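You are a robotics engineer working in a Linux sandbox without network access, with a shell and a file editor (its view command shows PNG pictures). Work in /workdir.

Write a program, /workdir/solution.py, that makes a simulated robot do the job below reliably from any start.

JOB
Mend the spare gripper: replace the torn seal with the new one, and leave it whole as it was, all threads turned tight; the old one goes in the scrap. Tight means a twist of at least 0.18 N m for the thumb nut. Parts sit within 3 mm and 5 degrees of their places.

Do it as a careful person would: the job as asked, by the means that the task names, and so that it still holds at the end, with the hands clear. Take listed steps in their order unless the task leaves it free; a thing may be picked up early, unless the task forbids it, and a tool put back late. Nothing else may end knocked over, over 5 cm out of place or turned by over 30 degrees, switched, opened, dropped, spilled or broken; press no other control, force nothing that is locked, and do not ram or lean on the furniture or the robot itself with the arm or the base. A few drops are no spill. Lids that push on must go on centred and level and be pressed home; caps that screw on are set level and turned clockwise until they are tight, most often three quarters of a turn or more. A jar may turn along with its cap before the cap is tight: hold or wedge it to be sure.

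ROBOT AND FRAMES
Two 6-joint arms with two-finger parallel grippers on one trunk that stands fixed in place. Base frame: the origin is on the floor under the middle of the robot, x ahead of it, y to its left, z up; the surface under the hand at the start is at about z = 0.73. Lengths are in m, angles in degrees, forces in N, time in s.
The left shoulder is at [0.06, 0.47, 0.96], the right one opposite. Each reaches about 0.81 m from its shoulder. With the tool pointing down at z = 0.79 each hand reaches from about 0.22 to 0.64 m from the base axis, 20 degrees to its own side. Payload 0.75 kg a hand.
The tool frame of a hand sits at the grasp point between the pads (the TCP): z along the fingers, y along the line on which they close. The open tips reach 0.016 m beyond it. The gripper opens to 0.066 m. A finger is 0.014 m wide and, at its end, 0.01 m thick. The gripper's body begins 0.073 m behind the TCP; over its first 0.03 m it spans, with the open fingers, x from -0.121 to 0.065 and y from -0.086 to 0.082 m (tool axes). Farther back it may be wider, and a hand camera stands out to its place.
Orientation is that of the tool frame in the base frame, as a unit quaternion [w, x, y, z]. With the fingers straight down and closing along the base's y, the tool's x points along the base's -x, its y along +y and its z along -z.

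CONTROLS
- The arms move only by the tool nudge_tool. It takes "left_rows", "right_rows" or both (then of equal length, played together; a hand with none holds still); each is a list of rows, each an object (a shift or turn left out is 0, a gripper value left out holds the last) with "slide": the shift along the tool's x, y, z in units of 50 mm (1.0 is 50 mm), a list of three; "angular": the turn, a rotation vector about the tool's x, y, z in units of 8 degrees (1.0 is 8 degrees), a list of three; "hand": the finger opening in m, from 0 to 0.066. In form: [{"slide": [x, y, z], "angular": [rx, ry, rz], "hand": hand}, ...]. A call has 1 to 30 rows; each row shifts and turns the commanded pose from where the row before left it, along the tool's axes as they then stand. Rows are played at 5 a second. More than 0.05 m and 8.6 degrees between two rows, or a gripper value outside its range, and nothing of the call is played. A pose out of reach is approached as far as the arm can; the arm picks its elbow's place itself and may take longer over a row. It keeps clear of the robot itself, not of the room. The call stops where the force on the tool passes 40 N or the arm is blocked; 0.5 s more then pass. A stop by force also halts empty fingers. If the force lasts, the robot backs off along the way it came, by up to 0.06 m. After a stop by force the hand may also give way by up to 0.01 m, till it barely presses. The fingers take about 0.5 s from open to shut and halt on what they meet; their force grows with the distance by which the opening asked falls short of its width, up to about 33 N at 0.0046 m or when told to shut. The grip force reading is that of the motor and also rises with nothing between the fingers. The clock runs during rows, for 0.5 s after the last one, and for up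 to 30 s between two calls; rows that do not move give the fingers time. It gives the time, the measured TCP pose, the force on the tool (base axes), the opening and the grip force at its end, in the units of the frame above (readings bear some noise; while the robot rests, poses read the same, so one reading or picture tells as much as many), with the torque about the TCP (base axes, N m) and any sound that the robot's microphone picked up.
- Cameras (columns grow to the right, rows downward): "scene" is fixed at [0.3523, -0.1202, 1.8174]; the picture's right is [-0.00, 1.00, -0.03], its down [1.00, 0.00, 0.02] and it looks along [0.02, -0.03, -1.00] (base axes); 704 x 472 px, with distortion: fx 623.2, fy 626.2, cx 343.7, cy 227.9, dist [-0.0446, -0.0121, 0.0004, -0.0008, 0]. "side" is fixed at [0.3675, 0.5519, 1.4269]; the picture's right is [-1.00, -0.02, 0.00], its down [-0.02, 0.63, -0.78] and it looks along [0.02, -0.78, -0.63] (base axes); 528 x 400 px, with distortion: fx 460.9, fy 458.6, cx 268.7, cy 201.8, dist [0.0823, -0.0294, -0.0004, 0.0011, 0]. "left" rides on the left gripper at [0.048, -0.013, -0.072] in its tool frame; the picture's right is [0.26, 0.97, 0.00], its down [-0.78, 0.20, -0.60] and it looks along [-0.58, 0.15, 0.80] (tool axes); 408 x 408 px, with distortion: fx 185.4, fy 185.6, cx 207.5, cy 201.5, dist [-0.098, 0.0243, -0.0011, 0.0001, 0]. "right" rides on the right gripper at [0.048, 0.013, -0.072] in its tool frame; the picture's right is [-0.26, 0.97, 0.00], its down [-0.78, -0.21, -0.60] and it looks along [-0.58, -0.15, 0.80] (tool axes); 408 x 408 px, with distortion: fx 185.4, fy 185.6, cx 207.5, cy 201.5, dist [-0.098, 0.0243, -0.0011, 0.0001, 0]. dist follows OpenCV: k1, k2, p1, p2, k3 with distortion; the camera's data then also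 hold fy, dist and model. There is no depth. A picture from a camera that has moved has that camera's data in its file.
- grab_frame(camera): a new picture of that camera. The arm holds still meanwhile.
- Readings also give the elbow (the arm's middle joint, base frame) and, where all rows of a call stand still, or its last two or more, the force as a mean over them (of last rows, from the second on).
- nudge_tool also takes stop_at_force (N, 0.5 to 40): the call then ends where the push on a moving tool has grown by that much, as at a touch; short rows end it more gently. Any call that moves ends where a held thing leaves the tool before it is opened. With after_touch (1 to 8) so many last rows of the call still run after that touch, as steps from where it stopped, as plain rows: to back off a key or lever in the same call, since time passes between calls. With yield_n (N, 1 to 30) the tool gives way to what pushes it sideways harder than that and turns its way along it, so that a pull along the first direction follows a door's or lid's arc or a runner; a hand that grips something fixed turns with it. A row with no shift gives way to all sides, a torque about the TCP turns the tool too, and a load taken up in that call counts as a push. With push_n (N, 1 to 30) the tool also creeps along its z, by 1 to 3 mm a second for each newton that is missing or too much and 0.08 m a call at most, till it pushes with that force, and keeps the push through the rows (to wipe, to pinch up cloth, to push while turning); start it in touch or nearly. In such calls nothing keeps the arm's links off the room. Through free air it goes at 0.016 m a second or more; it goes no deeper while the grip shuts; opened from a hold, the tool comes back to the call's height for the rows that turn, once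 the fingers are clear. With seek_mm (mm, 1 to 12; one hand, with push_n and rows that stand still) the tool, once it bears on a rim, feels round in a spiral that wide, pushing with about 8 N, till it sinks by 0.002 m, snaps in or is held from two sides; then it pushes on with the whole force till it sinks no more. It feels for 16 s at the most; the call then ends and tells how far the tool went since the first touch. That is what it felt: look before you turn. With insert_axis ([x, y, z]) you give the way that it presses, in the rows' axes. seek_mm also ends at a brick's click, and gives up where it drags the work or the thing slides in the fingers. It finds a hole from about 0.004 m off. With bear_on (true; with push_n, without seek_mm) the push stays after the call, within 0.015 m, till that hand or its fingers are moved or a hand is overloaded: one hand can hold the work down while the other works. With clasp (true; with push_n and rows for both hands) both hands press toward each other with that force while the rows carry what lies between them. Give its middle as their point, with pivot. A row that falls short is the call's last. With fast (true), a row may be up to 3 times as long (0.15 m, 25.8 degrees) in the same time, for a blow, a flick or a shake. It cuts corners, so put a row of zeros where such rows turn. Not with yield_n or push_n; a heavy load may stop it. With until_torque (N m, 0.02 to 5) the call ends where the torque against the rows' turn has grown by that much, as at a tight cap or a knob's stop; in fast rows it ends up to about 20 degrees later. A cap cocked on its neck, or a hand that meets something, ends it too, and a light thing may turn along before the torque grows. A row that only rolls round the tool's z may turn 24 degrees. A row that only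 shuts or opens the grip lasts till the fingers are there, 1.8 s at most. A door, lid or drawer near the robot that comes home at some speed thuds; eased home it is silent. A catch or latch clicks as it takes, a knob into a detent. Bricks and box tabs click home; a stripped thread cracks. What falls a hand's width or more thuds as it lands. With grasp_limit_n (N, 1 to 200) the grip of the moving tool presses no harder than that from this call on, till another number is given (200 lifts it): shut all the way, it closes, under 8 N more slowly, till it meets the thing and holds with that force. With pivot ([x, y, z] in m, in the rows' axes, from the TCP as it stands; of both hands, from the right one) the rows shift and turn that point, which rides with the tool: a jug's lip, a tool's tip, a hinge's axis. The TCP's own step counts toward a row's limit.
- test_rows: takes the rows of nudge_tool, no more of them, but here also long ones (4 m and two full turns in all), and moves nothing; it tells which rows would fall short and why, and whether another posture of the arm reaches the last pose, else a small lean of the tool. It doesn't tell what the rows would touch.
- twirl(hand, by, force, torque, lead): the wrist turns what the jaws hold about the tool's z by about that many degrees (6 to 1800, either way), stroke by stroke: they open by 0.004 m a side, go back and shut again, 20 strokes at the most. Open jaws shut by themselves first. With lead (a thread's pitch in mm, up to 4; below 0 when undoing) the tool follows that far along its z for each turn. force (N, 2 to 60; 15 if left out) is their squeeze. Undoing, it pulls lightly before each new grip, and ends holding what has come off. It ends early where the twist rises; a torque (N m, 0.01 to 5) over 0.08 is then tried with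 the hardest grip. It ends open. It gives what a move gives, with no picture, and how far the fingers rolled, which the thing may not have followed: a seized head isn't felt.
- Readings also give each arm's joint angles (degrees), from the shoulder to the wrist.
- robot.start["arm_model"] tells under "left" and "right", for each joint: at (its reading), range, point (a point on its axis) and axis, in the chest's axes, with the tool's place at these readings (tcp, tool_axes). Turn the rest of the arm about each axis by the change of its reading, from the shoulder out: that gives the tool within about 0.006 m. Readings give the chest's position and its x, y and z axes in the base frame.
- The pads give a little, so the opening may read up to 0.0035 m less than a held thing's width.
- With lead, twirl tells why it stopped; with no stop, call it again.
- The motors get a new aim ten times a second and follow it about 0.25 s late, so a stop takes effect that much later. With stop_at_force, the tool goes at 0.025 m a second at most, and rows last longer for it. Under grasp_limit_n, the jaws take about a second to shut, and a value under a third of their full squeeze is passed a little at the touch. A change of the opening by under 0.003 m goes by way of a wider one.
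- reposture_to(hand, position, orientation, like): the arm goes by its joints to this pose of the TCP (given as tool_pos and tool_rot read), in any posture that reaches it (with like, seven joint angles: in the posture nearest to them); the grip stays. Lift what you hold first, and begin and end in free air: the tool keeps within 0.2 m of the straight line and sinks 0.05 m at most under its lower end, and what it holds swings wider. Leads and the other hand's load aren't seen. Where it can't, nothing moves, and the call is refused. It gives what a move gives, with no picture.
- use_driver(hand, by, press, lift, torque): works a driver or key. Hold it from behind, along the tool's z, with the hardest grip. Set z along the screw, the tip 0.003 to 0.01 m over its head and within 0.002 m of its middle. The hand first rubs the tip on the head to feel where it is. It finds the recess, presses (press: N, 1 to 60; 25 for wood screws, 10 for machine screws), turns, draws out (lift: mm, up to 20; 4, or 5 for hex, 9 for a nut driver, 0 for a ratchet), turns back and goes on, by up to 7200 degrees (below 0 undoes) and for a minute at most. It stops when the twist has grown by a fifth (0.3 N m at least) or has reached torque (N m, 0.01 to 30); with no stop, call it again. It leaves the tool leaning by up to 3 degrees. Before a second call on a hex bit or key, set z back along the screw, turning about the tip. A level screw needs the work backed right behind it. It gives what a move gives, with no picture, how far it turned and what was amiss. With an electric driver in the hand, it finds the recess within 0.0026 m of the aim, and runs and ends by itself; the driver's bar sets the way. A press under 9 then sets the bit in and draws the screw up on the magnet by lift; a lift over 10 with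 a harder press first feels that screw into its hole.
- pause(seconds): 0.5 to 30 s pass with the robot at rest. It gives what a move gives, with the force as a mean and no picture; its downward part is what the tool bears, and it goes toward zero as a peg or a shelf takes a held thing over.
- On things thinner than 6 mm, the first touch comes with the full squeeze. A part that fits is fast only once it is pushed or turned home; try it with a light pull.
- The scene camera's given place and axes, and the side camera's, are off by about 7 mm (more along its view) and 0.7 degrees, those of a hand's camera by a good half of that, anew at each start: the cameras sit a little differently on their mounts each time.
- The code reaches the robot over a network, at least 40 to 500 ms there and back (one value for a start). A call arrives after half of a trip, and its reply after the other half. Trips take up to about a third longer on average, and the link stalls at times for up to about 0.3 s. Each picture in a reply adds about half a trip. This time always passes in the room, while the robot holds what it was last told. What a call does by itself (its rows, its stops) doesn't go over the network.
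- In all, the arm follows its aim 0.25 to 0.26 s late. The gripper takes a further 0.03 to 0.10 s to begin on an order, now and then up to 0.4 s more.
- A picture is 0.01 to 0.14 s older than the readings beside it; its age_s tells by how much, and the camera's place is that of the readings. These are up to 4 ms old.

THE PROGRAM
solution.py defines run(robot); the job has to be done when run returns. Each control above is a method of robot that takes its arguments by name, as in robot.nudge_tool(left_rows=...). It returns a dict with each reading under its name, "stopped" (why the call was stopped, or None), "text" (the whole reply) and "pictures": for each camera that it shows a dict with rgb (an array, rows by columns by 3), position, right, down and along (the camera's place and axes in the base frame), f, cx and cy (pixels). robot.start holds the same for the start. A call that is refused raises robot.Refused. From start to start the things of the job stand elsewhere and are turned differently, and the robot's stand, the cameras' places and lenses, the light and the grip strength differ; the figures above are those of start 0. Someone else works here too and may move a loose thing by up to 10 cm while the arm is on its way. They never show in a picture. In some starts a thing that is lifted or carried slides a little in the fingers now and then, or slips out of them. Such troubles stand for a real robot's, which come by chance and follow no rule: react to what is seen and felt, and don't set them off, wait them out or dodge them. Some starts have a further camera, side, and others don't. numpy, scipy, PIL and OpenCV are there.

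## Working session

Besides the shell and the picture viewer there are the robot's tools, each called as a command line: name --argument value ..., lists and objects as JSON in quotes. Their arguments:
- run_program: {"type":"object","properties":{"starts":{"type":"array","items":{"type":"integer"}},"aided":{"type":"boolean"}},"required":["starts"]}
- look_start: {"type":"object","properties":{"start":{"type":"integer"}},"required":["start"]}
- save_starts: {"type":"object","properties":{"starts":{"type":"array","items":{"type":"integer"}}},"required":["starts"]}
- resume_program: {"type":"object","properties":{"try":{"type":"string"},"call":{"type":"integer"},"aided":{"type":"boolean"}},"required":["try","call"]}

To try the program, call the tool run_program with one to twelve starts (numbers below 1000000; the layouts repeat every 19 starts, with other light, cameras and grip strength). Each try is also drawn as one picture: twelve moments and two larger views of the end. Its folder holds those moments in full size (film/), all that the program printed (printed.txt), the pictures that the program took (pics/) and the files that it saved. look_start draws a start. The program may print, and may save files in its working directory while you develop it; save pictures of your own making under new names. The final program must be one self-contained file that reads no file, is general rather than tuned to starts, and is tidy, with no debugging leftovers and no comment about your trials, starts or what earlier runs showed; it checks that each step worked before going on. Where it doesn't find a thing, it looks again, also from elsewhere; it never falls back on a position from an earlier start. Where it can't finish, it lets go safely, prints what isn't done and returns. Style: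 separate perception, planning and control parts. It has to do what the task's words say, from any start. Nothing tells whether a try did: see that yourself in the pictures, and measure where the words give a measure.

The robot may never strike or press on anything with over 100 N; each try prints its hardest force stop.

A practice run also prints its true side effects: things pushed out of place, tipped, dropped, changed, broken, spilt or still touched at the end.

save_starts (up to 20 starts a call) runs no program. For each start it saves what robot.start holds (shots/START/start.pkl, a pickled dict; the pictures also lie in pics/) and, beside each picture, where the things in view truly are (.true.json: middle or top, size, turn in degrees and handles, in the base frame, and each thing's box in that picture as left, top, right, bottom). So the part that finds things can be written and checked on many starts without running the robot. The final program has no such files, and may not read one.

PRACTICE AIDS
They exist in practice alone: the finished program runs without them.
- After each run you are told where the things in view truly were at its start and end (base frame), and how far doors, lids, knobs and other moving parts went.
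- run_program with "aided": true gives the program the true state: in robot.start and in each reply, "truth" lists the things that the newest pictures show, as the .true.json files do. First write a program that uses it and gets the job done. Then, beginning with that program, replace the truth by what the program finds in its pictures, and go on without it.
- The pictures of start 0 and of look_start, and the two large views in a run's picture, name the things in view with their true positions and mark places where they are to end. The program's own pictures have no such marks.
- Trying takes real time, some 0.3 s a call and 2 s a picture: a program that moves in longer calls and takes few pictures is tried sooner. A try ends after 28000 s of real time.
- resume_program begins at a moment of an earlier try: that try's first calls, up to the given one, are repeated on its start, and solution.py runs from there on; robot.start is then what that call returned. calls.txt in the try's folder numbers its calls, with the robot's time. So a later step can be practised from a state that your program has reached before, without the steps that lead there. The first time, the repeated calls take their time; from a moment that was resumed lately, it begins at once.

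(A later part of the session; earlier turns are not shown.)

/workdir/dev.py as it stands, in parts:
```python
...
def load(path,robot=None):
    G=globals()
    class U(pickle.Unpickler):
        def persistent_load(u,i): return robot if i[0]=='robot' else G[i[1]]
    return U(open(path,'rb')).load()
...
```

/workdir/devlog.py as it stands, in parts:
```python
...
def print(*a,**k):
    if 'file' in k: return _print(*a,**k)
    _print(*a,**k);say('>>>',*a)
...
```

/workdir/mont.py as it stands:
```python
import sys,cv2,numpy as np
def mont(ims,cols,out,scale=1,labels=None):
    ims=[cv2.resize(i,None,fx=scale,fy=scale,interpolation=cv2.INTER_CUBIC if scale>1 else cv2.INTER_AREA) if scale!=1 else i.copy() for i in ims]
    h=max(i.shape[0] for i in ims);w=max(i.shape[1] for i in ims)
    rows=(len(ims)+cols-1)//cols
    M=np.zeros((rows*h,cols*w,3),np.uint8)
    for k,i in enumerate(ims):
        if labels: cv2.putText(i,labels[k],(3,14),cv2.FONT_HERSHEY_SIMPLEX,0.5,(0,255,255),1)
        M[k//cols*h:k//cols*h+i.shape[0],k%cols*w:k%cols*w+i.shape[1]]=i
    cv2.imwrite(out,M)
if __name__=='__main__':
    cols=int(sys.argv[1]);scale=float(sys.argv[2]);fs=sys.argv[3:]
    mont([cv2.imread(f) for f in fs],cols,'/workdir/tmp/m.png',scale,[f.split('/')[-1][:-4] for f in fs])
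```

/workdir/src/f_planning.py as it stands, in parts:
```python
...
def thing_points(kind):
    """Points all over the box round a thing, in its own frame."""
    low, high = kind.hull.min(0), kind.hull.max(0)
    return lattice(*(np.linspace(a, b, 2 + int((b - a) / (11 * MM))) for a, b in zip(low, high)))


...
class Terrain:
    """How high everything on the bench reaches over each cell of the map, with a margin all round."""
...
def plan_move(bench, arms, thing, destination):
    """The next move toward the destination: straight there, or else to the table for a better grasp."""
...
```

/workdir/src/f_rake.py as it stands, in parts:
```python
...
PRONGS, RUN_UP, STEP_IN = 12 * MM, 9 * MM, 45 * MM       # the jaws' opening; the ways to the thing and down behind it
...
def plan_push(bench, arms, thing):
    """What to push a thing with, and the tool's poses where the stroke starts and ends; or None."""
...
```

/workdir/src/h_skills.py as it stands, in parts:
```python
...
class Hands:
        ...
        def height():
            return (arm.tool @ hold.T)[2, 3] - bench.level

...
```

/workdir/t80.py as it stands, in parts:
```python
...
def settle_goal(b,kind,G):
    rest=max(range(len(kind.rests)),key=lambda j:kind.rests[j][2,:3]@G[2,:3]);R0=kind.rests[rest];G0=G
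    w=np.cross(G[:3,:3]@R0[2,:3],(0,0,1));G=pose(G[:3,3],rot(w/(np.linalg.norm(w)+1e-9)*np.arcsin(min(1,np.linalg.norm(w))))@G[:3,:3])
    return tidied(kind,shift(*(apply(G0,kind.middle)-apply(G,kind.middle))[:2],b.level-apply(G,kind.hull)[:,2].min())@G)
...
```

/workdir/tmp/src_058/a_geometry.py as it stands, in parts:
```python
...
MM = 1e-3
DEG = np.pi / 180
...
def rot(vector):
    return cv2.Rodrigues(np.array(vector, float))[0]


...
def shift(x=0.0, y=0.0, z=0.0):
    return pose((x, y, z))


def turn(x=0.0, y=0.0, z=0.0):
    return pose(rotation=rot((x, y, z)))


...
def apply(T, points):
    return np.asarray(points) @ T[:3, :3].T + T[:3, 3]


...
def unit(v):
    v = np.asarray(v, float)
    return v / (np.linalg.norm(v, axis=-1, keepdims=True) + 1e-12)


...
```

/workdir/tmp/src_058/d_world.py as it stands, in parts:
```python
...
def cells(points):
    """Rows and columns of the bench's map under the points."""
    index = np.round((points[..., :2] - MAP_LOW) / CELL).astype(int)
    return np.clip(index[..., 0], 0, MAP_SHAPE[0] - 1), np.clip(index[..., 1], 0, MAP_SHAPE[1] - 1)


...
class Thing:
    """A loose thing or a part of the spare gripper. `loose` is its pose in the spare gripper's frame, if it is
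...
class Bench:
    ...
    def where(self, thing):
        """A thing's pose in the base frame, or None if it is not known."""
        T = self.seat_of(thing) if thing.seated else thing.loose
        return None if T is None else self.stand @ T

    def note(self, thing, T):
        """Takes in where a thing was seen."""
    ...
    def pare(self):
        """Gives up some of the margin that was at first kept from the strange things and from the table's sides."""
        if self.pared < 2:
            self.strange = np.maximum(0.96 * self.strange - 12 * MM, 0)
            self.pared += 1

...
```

```bash
cd /workdir; cat > t83.py <<'EOF'
from dev import *
import time
from multiprocessing import Pool
from t80 import settle_goal
class R: pass
def case(args):
    run,seed=args
    Thing.found_again=False;rng=np.random.default_rng(seed)
    step_=[6,7,7,8,9,10,11,5][seed%8]
    job=load('/workdir/runs/%s/ck_%02d.pkl'%(run,step_),R())[1];b=job.bench;b.pared=0
    th,dest=job.steps[0]
    moved=b.tray if step_==5 else th
    T0=b.where(moved);ter=Terrain(b,moved,4*MM)
    if moved is b.seal and b.block is not None and abs(T0[2,3]-b.level)>8*MM: blk=b.block;b.block=None;ter=Terrain(b,moved,4*MM)
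    if moved is b.tray:
        keep=b.tray.loose;b.tray.loose=None;ter=Terrain(b,moved,4*MM);b.tray.loose=keep
    for k in range(300):
        d=rng.uniform(.04,.1)*rot((0,0,rng.uniform(0,6.283)))[:,0]
        T=shift(*d)@T0@turn(z=rng.normal(0,5*DEG));P=apply(T,thing_points(moved.kind))
        P=P[P[:,0]>.205]
        if T[0,3]>.232 and P[:,1].min()>-.615 and ter.height[cells(P)].max()<=0: break
    else: return '%s step %d no move'%(run,step_)
    b.note(moved,T);th.tried=[];out=[];t=time.time()
    for n in range(8):
        pl=plan_move(b,job.arms,th,dest)
        if pl is None:
            p=plan_push(b,job.arms,th);b.pare()
            if not p:
                out.append('NONE')
                if out[-3:]==['NONE']*3: out.append('FAIL');break
                continue
            s=p[2][:3,3]-p[1][:3,3];s=s-(0 if p[0].hover else RUN_UP)*unit(s);th.tried.append(p[1])
            b.note(th,shift(*s)@b.where(th));out.append('rake' if p[0].rake else type(p[0]).__name__);continue
        th.tried=[]
        if pl.final: out.append('ok');break
        b.note(th,settle_goal(b,th.kind,pl.goal));out.append('%s(%.0f %.0f)'%(pl.arm.side[0],*pl.goal[:2,3]*1e3))
    else: out.append('LOOP')
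    return '%s %s from %s to %s: %s %.0fs'%(run,moved.name,np.round(T0[:2,3]*1e3),np.round(T[:2,3]*1e3),' '.join(out),time.time()-t)
if __name__=='__main__':
    runs=['047_start%d'%s for s in range(138,150)]+['046_start%d'%s for s in (107,112,129,136,137,16,3,115,117,118,119,120)]+['053_start0','053_start2','053_start18']
    seen={}
    for r in runs:
        if os.path.exists('runs/%s/ck_11.pkl'%r): seen.setdefault(int(r.split('start')[1])%19,r)
    a=int(sys.argv[1])
    with Pool(2) as P:
        for s in P.imap(case,[(r,8000*k+8*l+i) for k in range(a,a+2) for l,r in sorted(seen.items()) for i in range(8)]): print(s,flush=True)
EOF
OMP_NUM_THREADS=1 OPENBLAS_NUM_THREADS=1 timeout 420 python3 t83.py 0 > tmp/t83.txt 2>&1; wc -l tmp/t83.txt; grep -c ": ok" tmp/t83.txt; grep -v ": ok" tmp/t83.txt | grep -v "new seal.*: l([-0-9 ]*) ok" | cut -c1-150
```

```text
304 tmp/t83.txt
167
046_start115 cover plate from [ 331. -319.] to [ 282. -323.]: r(310 -330) ok 0s
046_start115 thumb nut from [ 291. -210.] to [ 243. -210.]: rake ok 2s
046_start115 thumb nut from [ 290. -129.] to [ 342. -148.]: Pusher r(290 -210) ok 2s
046_start115 finger from [ 371. -480.] to [ 427. -552.]: r(368 -476) ok 0s
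046_start115 finger from [ 522. -231.] to [ 532. -162.]: r(531 -221) ok 0s
053_start2 cover plate from [ 313. -368.] to [ 269. -402.]: Claw ok 1s
053_start2 thumb nut from [ 301. -540.] to [ 359. -569.]: r(340 -500) ok 0s
053_start2 thumb nut from [ 426. -303.] to [ 371. -289.]: r(351 -469) ok 0s
053_start2 finger from [ 494. -190.] to [ 513. -131.]: r(490 -251) ok 0s
046_start136 new seal from [304.  19.] to [254.  53.]: r(400 10) ok 1s
046_start136 cover plate from [ 310. -370.] to [ 260. -372.]: Claw ok 1s
046_start136 thumb nut from [ 490. -101.] to [448. -25.]: r(340 -490) ok 1s
046_start136 finger from [ 473. -271.] to [ 430. -273.]: r(330 -528) ok 0s
046_start136 finger from [ 596. -504.] to [ 611. -578.]: r(326 -505) ok 0s
046_start137 cover plate from [ 330. -320.] to [ 270. -347.]: Claw ok 1s
046_start137 thumb nut from [ 289. -209.] to [ 345. -246.]: r(290 -219) ok 0s
046_start137 thumb nut from [ 289. -130.] to [248. -99.]: rake ok 1s
046_start137 finger from [ 380. -497.] to [ 337. -567.]: r(372 -500) ok 0s
046_start137 finger from [ 523. -231.] to [ 523. -162.]: r(521 -231) ok 0s
047_start138 thumb nut from [ 293. -209.] to [ 285. -124.]: r(290 -210) ok 1s
047_start138 finger from [ 543. -232.] to [ 508. -202.]: r(541 -221) ok 0s
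047_start139 thumb nut from [ 292. -201.] to [ 258. -111.]: rake ok 1s
047_start139 thumb nut from [ 291. -420.] to [ 253. -432.]: r(290 -200) ok 1s
047_start139 finger from [ 534. -229.] to [ 481. -236.]: r(380 -481) ok 0s
047_start140 cover plate from [ 300. -311.] to [ 253. -274.]: Claw ok 1s
047_start140 cover plate from [ 300. -311.] to [ 284. -348.]: r(300 -320) ok 0s
047_start140 finger from [ 481. -231.] to [ 543. -307.]: r(490 -241) ok 0s
047_start141 thumb nut from [ 495. -518.] to [ 535. -574.]: r(550 -480) ok 0s
047_start142 thumb nut from [ 495. -225.] to [ 526. -181.]: rake ok 2s
047_start142 finger from [ 380. -499.] to [ 298. -526.]: r(361 -489) ok 0s
047_start142 finger from [ 289. -171.] to [ 261. -114.]: Pusher r(359 -481) ok 2s
047_start143 cover plate from [ 308. -320.] to [ 236. -294.]: Claw ok 1s
047_start143 cover plate from [ 308. -320.] to [ 260. -326.]: Claw ok 1s
047_start143 finger from [ 492. -207.] to [ 450. -200.]: r(599 -471) ok 0s
047_start144 cover plate from [ 311. -319.] to [ 271. -330.]: Claw ok 1s
047_start144 thumb nut from [ 582. -450.] to [ 650. -415.]: r(590 -370) ok 0s
047_start144 finger from [ 495. -228.] to [ 400. -255.]: r(491 -211) ok 0s
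047_start144 finger from [ 333. -480.] to [ 346. -533.]: r(349 -501) ok 0s
047_start145 cover plate from [ 313. -310.] to [ 239. -276.]: Claw ok 1s
047_start145 cover plate from [ 313. -310.] to [ 269. -277.]: Claw ok 1s
047_start145 finger from [ 493. -216.] to [ 431. -141.]: r(490 -251) ok 0s
047_start145 finger from [ 310. -483.] to [ 267. -509.]: r(336 -507) ok 0s
047_start146 cover plate from [ 350. -319.] to [ 260. -343.]: Claw ok 1s
047_start146 thumb nut from [ 290. -230.] to [ 355. -234.]: r(291 -241) ok 1s
047_start146 thumb nut from [ 310. -430.] to [ 248. -498.]: r(310 -430) ok 1s
047_start146 finger from [ 372. -499.] to [ 411. -560.]: r(374 -496) ok 0s
047_start146 finger from [ 522. -241.] to [ 426. -248.]: r(366 -483) ok 0s
047_start147 finger from [ 542. -248.] to [ 480. -253.]: r(539 -241) ok 0s
047_start147 finger from [ 294. -200.] to [ 382. -237.]: r(365 -481) ok 0s
047_start148 thumb nut from [ 523. -238.] to [ 546. -193.]: rake ok 2s
047_start148 finger from [ 294. -208.] to [ 331. -222.]: r(360 -481) ok 0s
047_start149 thumb nut from [ 291. -210.] to [ 334. -186.]: rake ok 1s
047_start149 finger from [ 544. -228.] to [ 445. -236.]: r(541 -223) ok 0s
047_start149 finger from [ 378. -483.] to [ 280. -485.]: r(349 -481) ok 0s
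046_start112 thumb nut from [ 523. -209.] to [ 466. -239.]: r(510 -230) ok 1s
046_start112 thumb nut from [ 303. -379.] to [ 245. -434.]: r(300 -380) ok 0s
053_start18 cover plate from [ 499. -211.] to [ 456. -254.]: r(500 -220) ok 0s
053_start18 finger from [ 316. -386.] to [ 235. -364.]: r(318 -499) ok 0s
053_start18 finger from [ 298. -310.] to [ 334. -327.]: r(311 -371) ok 0s
053_start0 thumb nut from [ 599. -470.] to [ 650. -386.]: r(600 -460) ok 0s
053_start0 finger from [ 294. -200.] to [ 246. -283.]: r(310 -261) ok 0s
046_start115 cover plate from [ 331. -319.] to [ 278. -347.]: r(310 -330) ok 0s
046_start115 thumb nut from [ 291. -210.] to [ 241. -289.]: r(290 -210) ok 0s
046_start115 thumb nut from [ 290. -129.] to [ 321. -156.]: rake ok 1s
046_start115 finger from [ 371. -480.] to [ 366. -547.]: r(368 -476) ok 0s
046_start115 finger from [ 522. -231.] to [ 560. -142.]: r(371 -480) ok 0s
053_start2 cover plate from [ 313. -368.] to [ 241. -403.]: Claw ok 1s
053_start2 thumb nut from [ 301. -540.] to [ 335. -574.]: r(340 -500) ok 0s
053_start2 thumb nut from [ 426. -303.] to [ 431. -239.]: rake ok 1s
053_start2 finger from [ 504. -276.] to [ 470. -217.]: r(501 -279) ok 0s
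053_start2 finger from [ 494. -190.] to [ 439. -168.]: r(481 -251) ok 0s
046_start136 cover plate from [ 310. -370.] to [ 257. -366.]: Claw ok 1s
046_start136 cover plate from [ 310. -370.] to [ 254. -368.]: Claw ok 1s
046_start136 thumb nut from [ 490. -101.] to [433. -61.]: r(340 -490) ok 1s
046_start136 finger from [ 473. -271.] to [ 413. -288.]: r(330 -528) ok 0s
046_start136 finger from [ 596. -504.] to [ 604. -423.]: r(330 -528) ok 0s
046_start137 thumb nut from [ 289. -209.] to [ 239. -201.]: rake ok 2s
046_start137 thumb nut from [ 289. -130.] to [ 342. -153.]: rake ok 1s
047_start138 thumb nut from [ 293. -209.] to [ 271. -116.]: rake ok 1s
047_start138 thumb nut from [ 291. -424.] to [ 245. -479.]: r(290 -200) ok 1s
047_start138 finger from [ 543. -232.] to [ 478. -224.]: r(521 -221) ok 0s
047_start139 thumb nut from [ 292. -201.] to [ 250. -119.]: rake ok 2s
047_start139 finger from [ 534. -229.] to [ 484. -228.]: r(382 -481) ok 0s
047_start140 cover plate from [ 300. -311.] to [ 252. -247.]: Claw ok 1s
047_start140 cover plate from [ 300. -311.] to [ 261. -395.]: Claw ok 1s
047_start140 thumb nut from [ 330. -439.] to [ 277. -490.]: r(330 -440) ok 0s
047_start140 finger from [ 481. -231.] to [ 410. -230.]: r(490 -241) ok 0s
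047_start140 finger from [ 491. -148.] to [443. -82.]: r(481 -201) ok 0s
047_start141 cover plate from [ 541. -341.] to [ 518. -380.]: r(550 -350) ok 0s
047_start141 thumb nut from [ 550. -480.] to [ 584. -544.]: r(560 -480) ok 0s
047_start141 thumb nut from [ 495. -518.] to [ 578. -564.]: r(550 -480) ok 0s
047_start141 finger from [ 300. -421.] to [ 247. -337.]: r(309 -421) ok 0s
047_start142 finger from [ 380. -499.] to [ 339. -547.]: r(370 -490) ok 0s
047_start143 cover plate from [ 308. -320.] to [ 244. -266.]: Claw ok 1s
047_start143 finger from [ 492. -207.] to [ 404. -241.]: r(490 -159) ok 0s
047_start143 finger from [ 331. -501.] to [ 261. -510.]: r(319 -481) ok 0s
047_start144 cover plate from [ 311. -319.] to [ 281. -348.]: r(310 -320) ok 0s
047_start144 cover plate from [ 311. -319.] to [ 251. -324.]: Claw ok 1s
047_start144 finger from [ 495. -228.] to [ 431. -252.]: r(491 -191) ok 0s
047_start145 cover plate from [ 313. -310.] to [ 254. -233.]: Claw ok 1s
047_start145 cover plate from [ 313. -310.] to [ 255. -329.]: Claw ok 1s
047_start145 finger from [ 493. -216.] to [ 430. -161.]: r(490 -251) ok 0s
047_start146 cover plate from [ 350. -319.] to [ 274. -376.]: r(350 -330) ok 0s
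047_start146 cover plate from [ 350. -319.] to [ 401. -350.]: r(360 -320) ok 0s
047_start146 thumb nut from [ 290. -230.] to [ 330. -206.]: r(281 -261) ok 2s
047_start146 finger from [ 372. -499.] to [ 426. -519.]: r(371 -499) ok 0s
047_start146 finger from [ 522. -241.] to [ 532. -170.]: r(521 -231) ok 0s
047_start147 finger from [ 542. -248.] to [ 575. -223.]: r(541 -239) ok 0s
047_start147 finger from [ 294. -200.] to [ 242. -182.]: r(366 -483) ok 0s
047_start148 thumb nut from [ 523. -238.] to [ 484. -161.]: rake ok 1s
047_start149 thumb nut from [ 291. -210.] to [ 337. -203.]: r(291 -221) ok 1s
047_start149 finger from [ 544. -228.] to [ 506. -245.]: r(541 -220) ok 0s
047_start149 finger from [ 378. -483.] to [ 366. -574.]: r(372 -477) ok 0s
053_start18 thumb nut from [ 579. -410.] to [ 597. -326.]: r(580 -410) ok 0s
053_start18 finger from [ 316. -386.] to [ 243. -442.]: r(311 -499) ok 0s
```

```bash
cd /workdir && cat build.sh && ./build.sh final && wc solution.py && awk 'length>120' solution.py | wc -l && python -m pyflakes solution.py 2>&1 | head; grep -n -i -E "debug|dev\.txt|>>>|truth|open\(|imwrite|pickle|start [0-9]|run [0-9]" solution.py | head -20; diff <(cat tmp/solution_058.py) solution.py
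```

```text
#!/bin/bash
# usage: build.sh main.py [...]  (dev)   |  build.sh final
cd /workdir
if [ "$1" = final ]; then cat src/[a-z]_*.py > solution.py; else cat src/[a-z]_*.py devlog.py "$@" > solution.py; fi
python3 -m py_compile solution.py
  2622  16127 129431 solution.py
0
python3.13: No module named pyflakes
1589c1589,1590
<     """Spots cost more the longer the ways to and from them are, and the more they are in other things' ways."""
---
>     """Spots cost more the longer the ways to and from them are, and the more they are in other things' ways. A finger
>     should not stand where it could topple over the table's edge."""
1592a1594
>     cost += 12 * (kind is FINGER) * np.maximum(PLATFORM[:, 0].max() + 0.115 - spots[:, 0], 0)
1775c1777
<         self.opening, self.press = None if rake else PRONGS, 0.0
---
>         self.opening, self.hover = None if rake else PRONGS, 0.0
1806c1808,1809
<     """An arm's shut jaws, whose tips bear on a slot or a hole of a slab at this place to drag it off a wall."""
---
>     """An arm's shut jaws, whose tips bear on a slot or a hole of a slab at this place to drag it off a wall. They
>     get little hold on a slab that leans steeply."""
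1810c1813,1814
<         self.cost, self.opening, self.press, self.points, self.poses = 0.1, 0.0, 2 * MM, hand_points(0), []
---
>         self.cost = 0.1 + 0.5 * (abs(place[2, 2]) < np.cos(25 * DEG))
>         self.opening, self.hover, self.points, self.poses = 0.0, 5 * MM, hand_points(0), []
1880a1885
>             cost += 0.1 * sum(np.linalg.norm(start[:3, 3] - other[:3, 3]) < 15 * MM for other in thing.tried)
2107a2113,2121
>     def press(self, force):
>         """Sinks by growing steps till the hand is borne with that force; returns the last step, which gave it."""
>         for depth in mm(1.5, 2, 3, 4, 5, 6, 7, 8):
>             if self.sink(depth):
>                 return depth / 3
>             if self.force[2] > force:
>                 break
>         return depth
> 
2248a2263
>                 arm.relax()
2329c2344
<         move = shift(*(self.bench.where(thing) - before)[:2, 3], -pusher.press * min(len(thing.tried), 4))
---
>         move = shift(*(self.bench.where(thing) - before)[:2, 3], pusher.hover)
2340c2355,2359
<             stopped = arm.glide((end, GENTLE), free=False)
---
>             legs = [end]
>             if pusher.hover:
>                 depth = arm.press(BORNE + 3 * min(len(thing.tried), 4))
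>                 legs = [shift(z=arm.tool[2, 3] - depth - T[2, 3]) @ T for T in (start, end)]
>             stopped = arm.glide(*((T, GENTLE) for T in legs), free=False)
2568c2587
<                 for wanted in (self.bench.tray, thing):
---
>                 for wanted in (self.bench.tray, *self.bench.fingers, thing):
```

```bash
cd /workdir && cp solution.py tmp/solution_061.py && rm -rf tmp/src_061 && cp -r src tmp/src_061 && md5sum solution.py
```

```text
c2de849007a23d4b82f9740a12273256  solution.py
```

run_program --starts '[186,187,188,189,190,191,192,193,194,195,196,197]' --aided false

```text
start 186: the program ran to its end; ended at 992 s after 436 calls; force stops 0; side effects: none; picture: runs/061_start186/film.png
truly, at the start (base frame, m): seal middle [0.373, 0.084, 0.749], turned -66.0 degrees; cover plate middle [0.414, -0.13, 0.856], turned -90.0 degrees; thumb nut middle [0.414, -0.067, 0.869], turned -90.0 degrees; gripper finger middle [0.414, -0.107, 0.901], turned -90.0 degrees; thumb nut middle [0.414, -0.193, 0.869], turned -90.0 degrees; gripper finger middle [0.414, -0.153, 0.901], turned 90.0 degrees; torn seal middle [0.414, -0.13, 0.847], turned -90.0 degrees; scrap top [0.504, -0.4, 0.733], turned -90.0 degrees; seal block middle [0.373, 0.084, 0.737], turned -66.0 degrees; scrap tray middle [0.504, -0.4, 0.745], turned -90.0 degrees; leaflet middle [0.682, -0.028, 0.863], turned -92.0 degrees
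truly, at the end (base frame, m): seal middle [0.414, -0.131, 0.847], turned -90.0 degrees; cover plate middle [0.415, -0.129, 0.856], turned -90.0 degrees; thumb nut middle [0.414, -0.067, 0.869], turned -116.0 degrees; gripper finger middle [0.414, -0.107, 0.901], turned -89.0 degrees; thumb nut middle [0.414, -0.193, 0.869], turned -103.0 degrees; gripper finger middle [0.414, -0.153, 0.901], turned 91.0 degrees; torn seal middle [0.509, -0.397, 0.739], turned -90.0 degrees; scrap top [0.506, -0.4, 0.733], turned -90.0 degrees; garnish board middle [0.349, 0.445, 0.803], turned 0.0 degrees; garnish board middle [0.349, 0.49, 0.803], turned 0.0 degrees; garnish board middle [0.349, 0.535, 0.803], turned 0.0 degrees; board block middle [0.349, 0.49, 0.743], turned -90.0 degrees; beaker middle [0.514, 0.445, 0.771], turned 90.0 degrees; scrap tray middle [0.506, -0.4, 0.745], turned -90.0 degrees; beaker middle [0.514, 0.545, 0.771], turned 90.0 degrees; seal block middle [0.373, 0.084, 0.737], turned -66.0 degrees
trying again: the thumb nut slipped out of the jaws
trying again: the thumb nut slipped out of the jaws

start 187: the program ran to its end; ended at 1128 s after 438 calls; force stops 0; side effects: none; picture: runs/061_start187/film.png
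truly, at the start (base frame, m): seal middle [0.509, 0.111, 0.749], turned -89.0 degrees; cover plate middle [0.414, -0.13, 0.856], turned -90.0 degrees; thumb nut middle [0.414, -0.067, 0.869], turned -90.0 degrees; gripper finger middle [0.414, -0.107, 0.901], turned -90.0 degrees; thumb nut middle [0.414, -0.193, 0.869], turned -90.0 degrees; gripper finger middle [0.414, -0.153, 0.901], turned 90.0 degrees; torn seal middle [0.414, -0.13, 0.847], turned -90.0 degrees; scrap top [0.504, -0.4, 0.733], turned -90.0 degrees; scrap tray middle [0.504, -0.4, 0.745], turned -90.0 degrees; seal block middle [0.509, 0.111, 0.737], turned -89.0 degrees; leaflet middle [0.716, -0.101, 0.863], turned -87.0 degrees
truly, at the end (base frame, m): seal middle [0.414, -0.13, 0.847], turned -90.0 degrees; cover plate middle [0.413, -0.131, 0.856], turned -90.0 degrees; thumb nut middle [0.414, -0.067, 0.869], turned -98.0 degrees; gripper finger middle [0.414, -0.107, 0.901], turned -90.0 degrees; thumb nut middle [0.414, -0.193, 0.869], turned -61.0 degrees; gripper finger middle [0.414, -0.153, 0.901], turned 90.0 degrees; torn seal middle [0.508, -0.399, 0.739], turned -90.0 degrees; scrap top [0.51, -0.4, 0.733], turned -90.0 degrees; garnish board middle [0.349, 0.445, 0.803], turned 0.0 degrees; board block middle [0.349, 0.49, 0.743], turned -90.0 degrees; beaker middle [0.514, 0.445, 0.771], turned 90.0 degrees; scrap tray middle [0.51, -0.4, 0.745], turned -90.0 degrees; beaker middle [0.514, 0.545, 0.771], turned 90.0 degrees; seal block middle [0.508, 0.111, 0.737], turned -89.0 degrees

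start 188: the program ran to its end; ended at 1144 s after 436 calls; force stops 0; side effects: none; picture: runs/061_start188/film.png
truly, at the start (base frame, m): seal middle [0.479, 0.078, 0.749], turned -113.0 degrees; cover plate middle [0.414, -0.13, 0.856], turned -90.0 degrees; thumb nut middle [0.414, -0.067, 0.869], turned -90.0 degrees; gripper finger middle [0.414, -0.107, 0.901], turned -90.0 degrees; thumb nut middle [0.414, -0.193, 0.869], turned -90.0 degrees; gripper finger middle [0.414, -0.153, 0.901], turned 90.0 degrees; torn seal middle [0.414, -0.13, 0.847], turned -90.0 degrees; scrap top [0.363, -0.274, 0.733], turned 144.0 degrees; seal block middle [0.479, 0.078, 0.737], turned -113.0 degrees; scrap tray middle [0.363, -0.274, 0.745], turned 144.0 degrees; leaflet middle [0.687, -0.105, 0.863], turned -81.0 degrees
truly, at the end (base frame, m): seal middle [0.413, -0.131, 0.847], turned -90.0 degrees; cover plate middle [0.413, -0.131, 0.856], turned -90.0 degrees; thumb nut middle [0.414, -0.067, 0.869], turned -113.0 degrees; gripper finger middle [0.414, -0.107, 0.901], turned -90.0 degrees; thumb nut middle [0.414, -0.193, 0.869], turned -65.0 degrees; gripper finger middle [0.414, -0.153, 0.901], turned 91.0 degrees; torn seal middle [0.368, -0.273, 0.739], turned -35.0 degrees; scrap top [0.367, -0.273, 0.733], turned 148.0 degrees; garnish board middle [0.349, 0.445, 0.803], turned 0.0 degrees; garnish board middle [0.349, 0.49, 0.803], turned 0.0 degrees; garnish board middle [0.349, 0.535, 0.803], turned 0.0 degrees; scrap tray middle [0.367, -0.273, 0.745], turned 148.0 degrees; board block middle [0.349, 0.49, 0.743], turned -90.0 degrees; beaker middle [0.514, 0.445, 0.771], turned 90.0 degrees; beaker middle [0.514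, 0.545, 0.771], turned 90.0 degrees

start 189: the program ran to its end; ended at 931 s after 393 calls; force stops 0; side effects: none; picture: runs/061_start189/film.png
truly, at the start (base frame, m): seal middle [0.415, 0.107, 0.749], turned -129.0 degrees; cover plate middle [0.364, -0.18, 0.856], turned -90.0 degrees; thumb nut middle [0.364, -0.117, 0.869], turned -90.0 degrees; gripper finger middle [0.364, -0.157, 0.901], turned -90.0 degrees; thumb nut middle [0.364, -0.243, 0.869], turned -90.0 degrees; gripper finger middle [0.364, -0.203, 0.901], turned 90.0 degrees; torn seal middle [0.364, -0.18, 0.847], turned -90.0 degrees; scrap top [0.454, -0.45, 0.733], turned -90.0 degrees; seal block middle [0.415, 0.107, 0.737], turned -129.0 degrees; scrap tray middle [0.454, -0.45, 0.745], turned -90.0 degrees; leaflet middle [0.672, -0.092, 0.863], turned -89.0 degrees
truly, at the end (base frame, m): seal middle [0.364, -0.181, 0.847], turned 90.0 degrees; cover plate middle [0.363, -0.181, 0.856], turned -90.0 degrees; thumb nut middle [0.364, -0.117, 0.869], turned -77.0 degrees; gripper finger middle [0.364, -0.157, 0.901], turned -89.0 degrees; thumb nut middle [0.364, -0.243, 0.869], turned -91.0 degrees; gripper finger middle [0.364, -0.203, 0.901], turned 91.0 degrees; torn seal middle [0.458, -0.452, 0.739], turned -90.0 degrees; scrap top [0.463, -0.45, 0.733], turned -90.0 degrees; board block middle [0.299, 0.44, 0.743], turned -90.0 degrees; scrap tray middle [0.463, -0.45, 0.745], turned -90.0 degrees; seal block middle [0.415, 0.106, 0.737], turned -129.0 degrees

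start 190: the program ran to its end; ended at 916 s after 397 calls; force stops 0; side effects: none; picture: runs/061_start190/film.png
truly, at the start (base frame, m): seal middle [0.376, 0.017, 0.749], turned -83.0 degrees; cover plate middle [0.414, -0.13, 0.856], turned -90.0 degrees; thumb nut middle [0.414, -0.067, 0.869], turned -90.0 degrees; gripper finger middle [0.414, -0.107, 0.901], turned -90.0 degrees; thumb nut middle [0.414, -0.193, 0.869], turned -90.0 degrees; gripper finger middle [0.414, -0.153, 0.901], turned 90.0 degrees; torn seal middle [0.414, -0.13, 0.847], turned -90.0 degrees; scrap top [0.504, -0.4, 0.733], turned -90.0 degrees; seal block middle [0.376, 0.017, 0.737], turned -83.0 degrees; scrap tray middle [0.504, -0.4, 0.745], turned -90.0 degrees
truly, at the end (base frame, m): seal middle [0.414, -0.131, 0.847], turned -90.0 degrees; cover plate middle [0.413, -0.131, 0.856], turned -90.0 degrees; thumb nut middle [0.414, -0.067, 0.869], turned -72.0 degrees; gripper finger middle [0.414, -0.107, 0.901], turned -89.0 degrees; thumb nut middle [0.414, -0.193, 0.869], turned 0.0 degrees; gripper finger middle [0.414, -0.153, 0.901], turned 91.0 degrees; torn seal middle [0.502, -0.401, 0.739], turned -89.0 degrees; scrap top [0.499, -0.4, 0.733], turned -90.0 degrees; garnish board middle [0.349, 0.445, 0.803], turned 0.0 degrees; board block middle [0.349, 0.49, 0.743], turned -90.0 degrees; beaker middle [0.514, 0.445, 0.771], turned 90.0 degrees; scrap tray middle [0.499, -0.4, 0.745], turned -90.0 degrees; beaker middle [0.514, 0.545, 0.771], turned 90.0 degrees

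start 191: the program ran to its end; ended at 1036 s after 431 calls; force stops 0; side effects: none; picture: runs/061_start191/film.png
truly, at the start (base frame, m): seal middle [0.413, 0.12, 0.749], turned -93.0 degrees; cover plate middle [0.414, -0.13, 0.856], turned -90.0 degrees; thumb nut middle [0.414, -0.067, 0.869], turned -90.0 degrees; gripper finger middle [0.414, -0.107, 0.901], turned -90.0 degrees; thumb nut middle [0.414, -0.193, 0.869], turned -90.0 degrees; gripper finger middle [0.414, -0.153, 0.901], turned 90.0 degrees; torn seal middle [0.414, -0.13, 0.847], turned -90.0 degrees; scrap top [0.504, -0.4, 0.733], turned -90.0 degrees; seal block middle [0.413, 0.12, 0.737], turned -93.0 degrees; leaflet middle [0.7, -0.045, 0.863], turned -93.0 degrees; scrap tray middle [0.504, -0.4, 0.745], turned -90.0 degrees
truly, at the end (base frame, m): seal middle [0.414, -0.13, 0.847], turned -90.0 degrees; cover plate middle [0.414, -0.13, 0.856], turned -90.0 degrees; thumb nut middle [0.414, -0.067, 0.869], turned -103.0 degrees; gripper finger middle [0.414, -0.107, 0.901], turned -90.0 degrees; thumb nut middle [0.414, -0.193, 0.869], turned -158.0 degrees; gripper finger middle [0.414, -0.153, 0.901], turned 91.0 degrees; torn seal middle [0.509, -0.398, 0.739], turned -91.0 degrees; scrap top [0.512, -0.4, 0.733], turned -90.0 degrees; garnish board middle [0.349, 0.445, 0.803], turned 0.0 degrees; garnish board middle [0.349, 0.49, 0.803], turned 0.0 degrees; garnish board middle [0.349, 0.535, 0.803], turned 0.0 degrees; board block middle [0.349, 0.49, 0.743], turned -90.0 degrees; beaker middle [0.514, 0.445, 0.771], turned 90.0 degrees; scrap tray middle [0.512, -0.4, 0.745], turned -90.0 degrees; beaker middle [0.514, 0.545, 0.771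], turned 90.0 degrees; seal block middle [0.411, 0.12, 0.737], turned -93.0 degrees
trying again: the new seal slipped out of the jaws
trying again: the new seal lies otherwise than planned
trying again: the new seal slipped out of the jaws

start 192: the program ran to its end; ended at 1140 s after 415 calls; force stops 0; side effects: none; picture: runs/061_start192/film.png
truly, at the start (base frame, m): seal middle [0.375, 0.037, 0.749], turned -87.0 degrees; cover plate middle [0.364, -0.18, 0.856], turned -90.0 degrees; thumb nut middle [0.364, -0.117, 0.869], turned -90.0 degrees; gripper finger middle [0.364, -0.157, 0.901], turned -90.0 degrees; thumb nut middle [0.364, -0.243, 0.869], turned -90.0 degrees; gripper finger middle [0.364, -0.203, 0.901], turned 90.0 degrees; torn seal middle [0.364, -0.18, 0.847], turned -90.0 degrees; scrap top [0.454, -0.45, 0.733], turned -90.0 degrees; garnish board middle [0.299, 0.485, 0.803], turned 0.0 degrees; garnish board middle [0.299, 0.44, 0.803], turned 0.0 degrees; garnish board middle [0.299, 0.395, 0.803], turned 0.0 degrees; beaker middle [0.464, 0.495, 0.771], turned 90.0 degrees; beaker middle [0.464, 0.395, 0.771], turned 90.0 degrees; board block middle [0.299, 0.44, 0.743], turned -90.0 degrees; scrap tray middle [0.454, -0.45, 0.745], turned -90.0 degrees
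truly, at the end (base frame, m): seal middle [0.363, -0.181, 0.847], turned -90.0 degrees; cover plate middle [0.363, -0.181, 0.856], turned -90.0 degrees; thumb nut middle [0.364, -0.117, 0.869], turned -80.0 degrees; gripper finger middle [0.364, -0.157, 0.901], turned -89.0 degrees; thumb nut middle [0.364, -0.243, 0.869], turned 22.0 degrees; gripper finger middle [0.364, -0.203, 0.901], turned 91.0 degrees; torn seal middle [0.46, -0.452, 0.739], turned -91.0 degrees; scrap top [0.461, -0.45, 0.733], turned -90.0 degrees; garnish board middle [0.299, 0.395, 0.803], turned 0.0 degrees; garnish board middle [0.299, 0.44, 0.803], turned 0.0 degrees; garnish board middle [0.299, 0.485, 0.803], turned 0.0 degrees; board block middle [0.299, 0.44, 0.743], turned -90.0 degrees; beaker middle [0.464, 0.395, 0.771], turned 90.0 degrees; beaker middle [0.464, 0.495, 0.771], turned 90.0 degrees; scrap tray middle [0.461, -0.45, 0.745], turned -90.0 degrees; seal block middle [0.376, 0.037, 0.737], turned -87.0 degrees
trying again: the thumb nut is not where it was

start 193: the program ran to its end; ended at 961 s after 403 calls; force stops 1, the hardest at 40 N; side effects: none; picture: runs/061_start193/film.png
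truly, at the start (base frame, m): seal middle [0.303, 0.013, 0.749], turned -54.0 degrees; cover plate middle [0.364, -0.18, 0.856], turned -90.0 degrees; thumb nut middle [0.364, -0.117, 0.869], turned -90.0 degrees; gripper finger middle [0.364, -0.157, 0.901], turned -90.0 degrees; thumb nut middle [0.364, -0.243, 0.869], turned -90.0 degrees; gripper finger middle [0.364, -0.203, 0.901], turned 90.0 degrees; torn seal middle [0.364, -0.18, 0.847], turned -90.0 degrees; scrap top [0.454, -0.45, 0.733], turned -90.0 degrees; garnish board middle [0.299, 0.485, 0.803], turned 0.0 degrees; garnish board middle [0.299, 0.44, 0.803], turned 0.0 degrees; garnish board middle [0.299, 0.395, 0.803], turned 0.0 degrees; beaker middle [0.464, 0.495, 0.771], turned 90.0 degrees; beaker middle [0.464, 0.395, 0.771], turned 90.0 degrees; board block middle [0.299, 0.44, 0.743], turned -90.0 degrees; scrap tray middle [0.454, -0.45, 0.745], turned -90.0 degrees; leaflet middle [0.646, -0.166, 0.863], turned -95.0 degrees
truly, at the end (base frame, m): seal middle [0.364, -0.18, 0.847], turned -90.0 degrees; cover plate middle [0.364, -0.18, 0.856], turned -90.0 degrees; thumb nut middle [0.364, -0.117, 0.869], turned -124.0 degrees; gripper finger middle [0.364, -0.157, 0.901], turned -88.0 degrees; thumb nut middle [0.364, -0.243, 0.869], turned -60.0 degrees; gripper finger middle [0.364, -0.203, 0.901], turned 91.0 degrees; torn seal middle [0.461, -0.452, 0.739], turned -91.0 degrees; scrap top [0.463, -0.45, 0.733], turned -90.0 degrees; garnish board middle [0.299, 0.395, 0.803], turned 0.0 degrees; garnish board middle [0.299, 0.44, 0.803], turned 0.0 degrees; garnish board middle [0.299, 0.485, 0.803], turned 0.0 degrees; board block middle [0.299, 0.44, 0.743], turned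 -90.0 degrees; beaker middle [0.464, 0.395, 0.771], turned 90.0 degrees; beaker middle [0.464, 0.495, 0.771], turned 90.0 degrees; scrap tray middle [0.463, -0.45, 0.745], turned -90.0 degrees

start 194: the program ran to its end; ended at 1103 s after 463 calls; force stops 0; side effects: none; picture: runs/061_start194/film.png
truly, at the start (base frame, m): seal middle [0.396, 0.103, 0.749], turned -78.0 degrees; cover plate middle [0.414, -0.13, 0.856], turned -90.0 degrees; thumb nut middle [0.414, -0.067, 0.869], turned -90.0 degrees; gripper finger middle [0.414, -0.107, 0.901], turned -90.0 degrees; thumb nut middle [0.414, -0.193, 0.869], turned -90.0 degrees; gripper finger middle [0.414, -0.153, 0.901], turned 90.0 degrees; torn seal middle [0.414, -0.13, 0.847], turned -90.0 degrees; scrap top [0.504, -0.4, 0.733], turned -90.0 degrees; seal block middle [0.396, 0.103, 0.737], turned -78.0 degrees; scrap tray middle [0.504, -0.4, 0.745], turned -90.0 degrees; leaflet middle [0.675, -0.042, 0.863], turned -86.0 degrees
truly, at the end (base frame, m): seal middle [0.415, -0.129, 0.847], turned -90.0 degrees; cover plate middle [0.414, -0.13, 0.856], turned -90.0 degrees; thumb nut middle [0.414, -0.067, 0.869], turned 9.0 degrees; gripper finger middle [0.414, -0.107, 0.901], turned -89.0 degrees; thumb nut middle [0.414, -0.193, 0.869], turned -102.0 degrees; gripper finger middle [0.414, -0.153, 0.901], turned 90.0 degrees; torn seal middle [0.508, -0.398, 0.739], turned -90.0 degrees; scrap top [0.51, -0.4, 0.733], turned -90.0 degrees; garnish board middle [0.349, 0.445, 0.803], turned 0.0 degrees; scrap tray middle [0.51, -0.4, 0.745], turned -90.0 degrees; seal block middle [0.401, 0.105, 0.737], turned -77.0 degrees
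trying again: the new seal slipped out of the jaws
trying again: the new seal is not where it was
trying again: the thumb nut slipped out of the jaws

start 195: the program ran to its end; ended at 1174 s after 442 calls; force stops 0; side effects: none; picture: runs/061_start195/film.png
truly, at the start (base frame, m): seal middle [0.558, 0.114, 0.749], turned -92.0 degrees; cover plate middle [0.414, -0.13, 0.856], turned -90.0 degrees; thumb nut middle [0.414, -0.067, 0.869], turned -90.0 degrees; gripper finger middle [0.414, -0.107, 0.901], turned -90.0 degrees; thumb nut middle [0.414, -0.193, 0.869], turned -90.0 degrees; gripper finger middle [0.414, -0.153, 0.901], turned 90.0 degrees; torn seal middle [0.414, -0.13, 0.847], turned -90.0 degrees; scrap top [0.504, -0.4, 0.733], turned -90.0 degrees; seal block middle [0.558, 0.114, 0.737], turned -92.0 degrees; scrap tray middle [0.504, -0.4, 0.745], turned -90.0 degrees; leaflet middle [0.708, -0.175, 0.863], turned -91.0 degrees; garnish board middle [0.349, 0.445, 0.803], turned 0.0 degrees
truly, at the end (base frame, m): seal middle [0.413, -0.131, 0.847], turned -90.0 degrees; cover plate middle [0.413, -0.131, 0.856], turned -90.0 degrees; thumb nut middle [0.414, -0.067, 0.869], turned -120.0 degrees; gripper finger middle [0.414, -0.107, 0.901], turned -90.0 degrees; thumb nut middle [0.414, -0.193, 0.869], turned -57.0 degrees; gripper finger middle [0.414, -0.153, 0.901], turned 91.0 degrees; torn seal middle [0.507, -0.398, 0.739], turned -91.0 degrees; scrap top [0.511, -0.4, 0.733], turned -90.0 degrees; garnish board middle [0.349, 0.445, 0.803], turned 0.0 degrees; garnish board middle [0.349, 0.49, 0.803], turned 0.0 degrees; beaker middle [0.514, 0.445, 0.771], turned 90.0 degrees; scrap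 tray middle [0.511, -0.4, 0.745], turned -90.0 degrees; beaker middle [0.514, 0.545, 0.771], turned 90.0 degrees
trying again: the new seal is not where it was

start 196: the program ran to its end; ended at 988 s after 418 calls; force stops 0; side effects: none; picture: runs/061_start196/film.png
truly, at the start (base frame, m): seal middle [0.378, 0.046, 0.749], turned -55.0 degrees; cover plate middle [0.414, -0.13, 0.856], turned -90.0 degrees; thumb nut middle [0.414, -0.067, 0.869], turned -90.0 degrees; gripper finger middle [0.414, -0.107, 0.901], turned -90.0 degrees; thumb nut middle [0.414, -0.193, 0.869], turned -90.0 degrees; gripper finger middle [0.414, -0.153, 0.901], turned 90.0 degrees; torn seal middle [0.414, -0.13, 0.847], turned -90.0 degrees; scrap top [0.504, -0.4, 0.733], turned -90.0 degrees; seal block middle [0.378, 0.046, 0.737], turned -55.0 degrees; scrap tray middle [0.504, -0.4, 0.745], turned -90.0 degrees; leaflet middle [0.704, -0.164, 0.863], turned -93.0 degrees
truly, at the end (base frame, m): seal middle [0.413, -0.131, 0.847], turned -90.0 degrees; cover plate middle [0.414, -0.13, 0.856], turned -90.0 degrees; thumb nut middle [0.414, -0.067, 0.869], turned -103.0 degrees; gripper finger middle [0.414, -0.107, 0.901], turned -90.0 degrees; thumb nut middle [0.414, -0.193, 0.869], turned -58.0 degrees; gripper finger middle [0.414, -0.153, 0.901], turned 90.0 degrees; torn seal middle [0.505, -0.398, 0.739], turned -90.0 degrees; scrap top [0.509, -0.4, 0.733], turned -90.0 degrees; garnish board middle [0.349, 0.445, 0.803], turned 0.0 degrees; garnish board middle [0.349, 0.49, 0.803], turned 0.0 degrees; garnish board middle [0.349, 0.535, 0.803], turned 0.0 degrees; board block middle [0.349, 0.49, 0.743], turned -90.0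 degrees; beaker middle [0.514, 0.445, 0.771], turned 90.0 degrees; scrap tray middle [0.509, -0.4, 0.745], turned -90.0 degrees; beaker middle [0.514, 0.545, 0.771], turned 90.0 degrees; seal block middle [0.38, 0.046, 0.737], turned -55.0 degrees

start 197: the program ran to its end; ended at 921 s after 405 calls; force stops 0; side effects: none; picture: runs/061_start197/film.png
truly, at the start (base frame, m): seal middle [0.496, 0.031, 0.749], turned -80.0 degrees; cover plate middle [0.364, -0.13, 0.856], turned -90.0 degrees; thumb nut middle [0.364, -0.067, 0.869], turned -90.0 degrees; gripper finger middle [0.364, -0.107, 0.901], turned -90.0 degrees; thumb nut middle [0.364, -0.193, 0.869], turned -90.0 degrees; gripper finger middle [0.364, -0.153, 0.901], turned 90.0 degrees; torn seal middle [0.364, -0.13, 0.847], turned -90.0 degrees; scrap top [0.454, -0.4, 0.733], turned -90.0 degrees; seal block middle [0.496, 0.031, 0.737], turned -80.0 degrees; leaflet middle [0.663, -0.054, 0.863], turned -91.0 degrees; scrap tray middle [0.454, -0.4, 0.745], turned -90.0 degrees
truly, at the end (base frame, m): seal middle [0.364, -0.13, 0.847], turned -90.0 degrees; cover plate middle [0.365, -0.129, 0.856], turned -90.0 degrees; thumb nut middle [0.364, -0.067, 0.869], turned -95.0 degrees; gripper finger middle [0.364, -0.107, 0.901], turned -89.0 degrees; thumb nut middle [0.364, -0.193, 0.869], turned -128.0 degrees; gripper finger middle [0.364, -0.153, 0.901], turned 90.0 degrees; torn seal middle [0.456, -0.397, 0.739], turned -90.0 degrees; scrap top [0.46, -0.4, 0.733], turned -90.0 degrees; garnish board middle [0.299, 0.445, 0.803], turned 0.0 degrees; garnish board middle [0.299, 0.49, 0.803], turned 0.0 degrees; garnish board middle [0.299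, 0.535, 0.803], turned 0.0 degrees; beaker middle [0.464, 0.445, 0.771], turned 90.0 degrees; board block middle [0.299, 0.49, 0.743], turned -90.0 degrees; scrap tray middle [0.46, -0.4, 0.745], turned -90.0 degrees; beaker middle [0.464, 0.545, 0.771], turned 90.0 degrees
```

```bash
cd /workdir && md5sum solution.py && for s in 186 187 188 189 190 191 192 193 194 195 196 197; do echo "== $s: $(tail -n 2 runs/061_start$s/printed.txt | tr '\n' '|')"; done; ls runs/061_start193 runs/061_start193/film; head -5 runs/061_start193/calls.txt | cut -c1-300; grep -n -i -E "stop|force" runs/061_start193/calls.txt | cut -c1-220 | head -30; python - <<'E'
from PIL import Image
print(Image.open('runs/061_start193/film.png').size)
E
```

```text
c2de849007a23d4b82f9740a12273256  solution.py
== 186: trying again: the thumb nut slipped out of the jaws|trying again: the thumb nut slipped out of the jaws|
== 187: 
== 188: 
== 189: 
== 190: 
== 191: trying again: the new seal lies otherwise than planned|trying again: the new seal slipped out of the jaws|
== 192: trying again: the thumb nut is not where it was|
== 193: 
== 194: trying again: the new seal is not where it was|trying again: the thumb nut slipped out of the jaws|
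== 195: trying again: the new seal is not where it was|
== 196: 
== 197: 
runs/061_start193:
calls.txt
film
film.png
pics
printed.txt
solution.py

runs/061_start193/film:
00_0s.png
01_44s.png
02_76s.png
03_120s.png
04_158s.png
05_233s.png
06_294s.png
07_409s.png
08_512s.png
09_707s.png
10_829s.png
11_961s.png
1 2.3 s nudge_tool
2 2.5 s grab_frame
3 6.0 s nudge_tool
4 6.1 s grab_frame
5 10.0 s nudge_tool
(1280, 1000)
```

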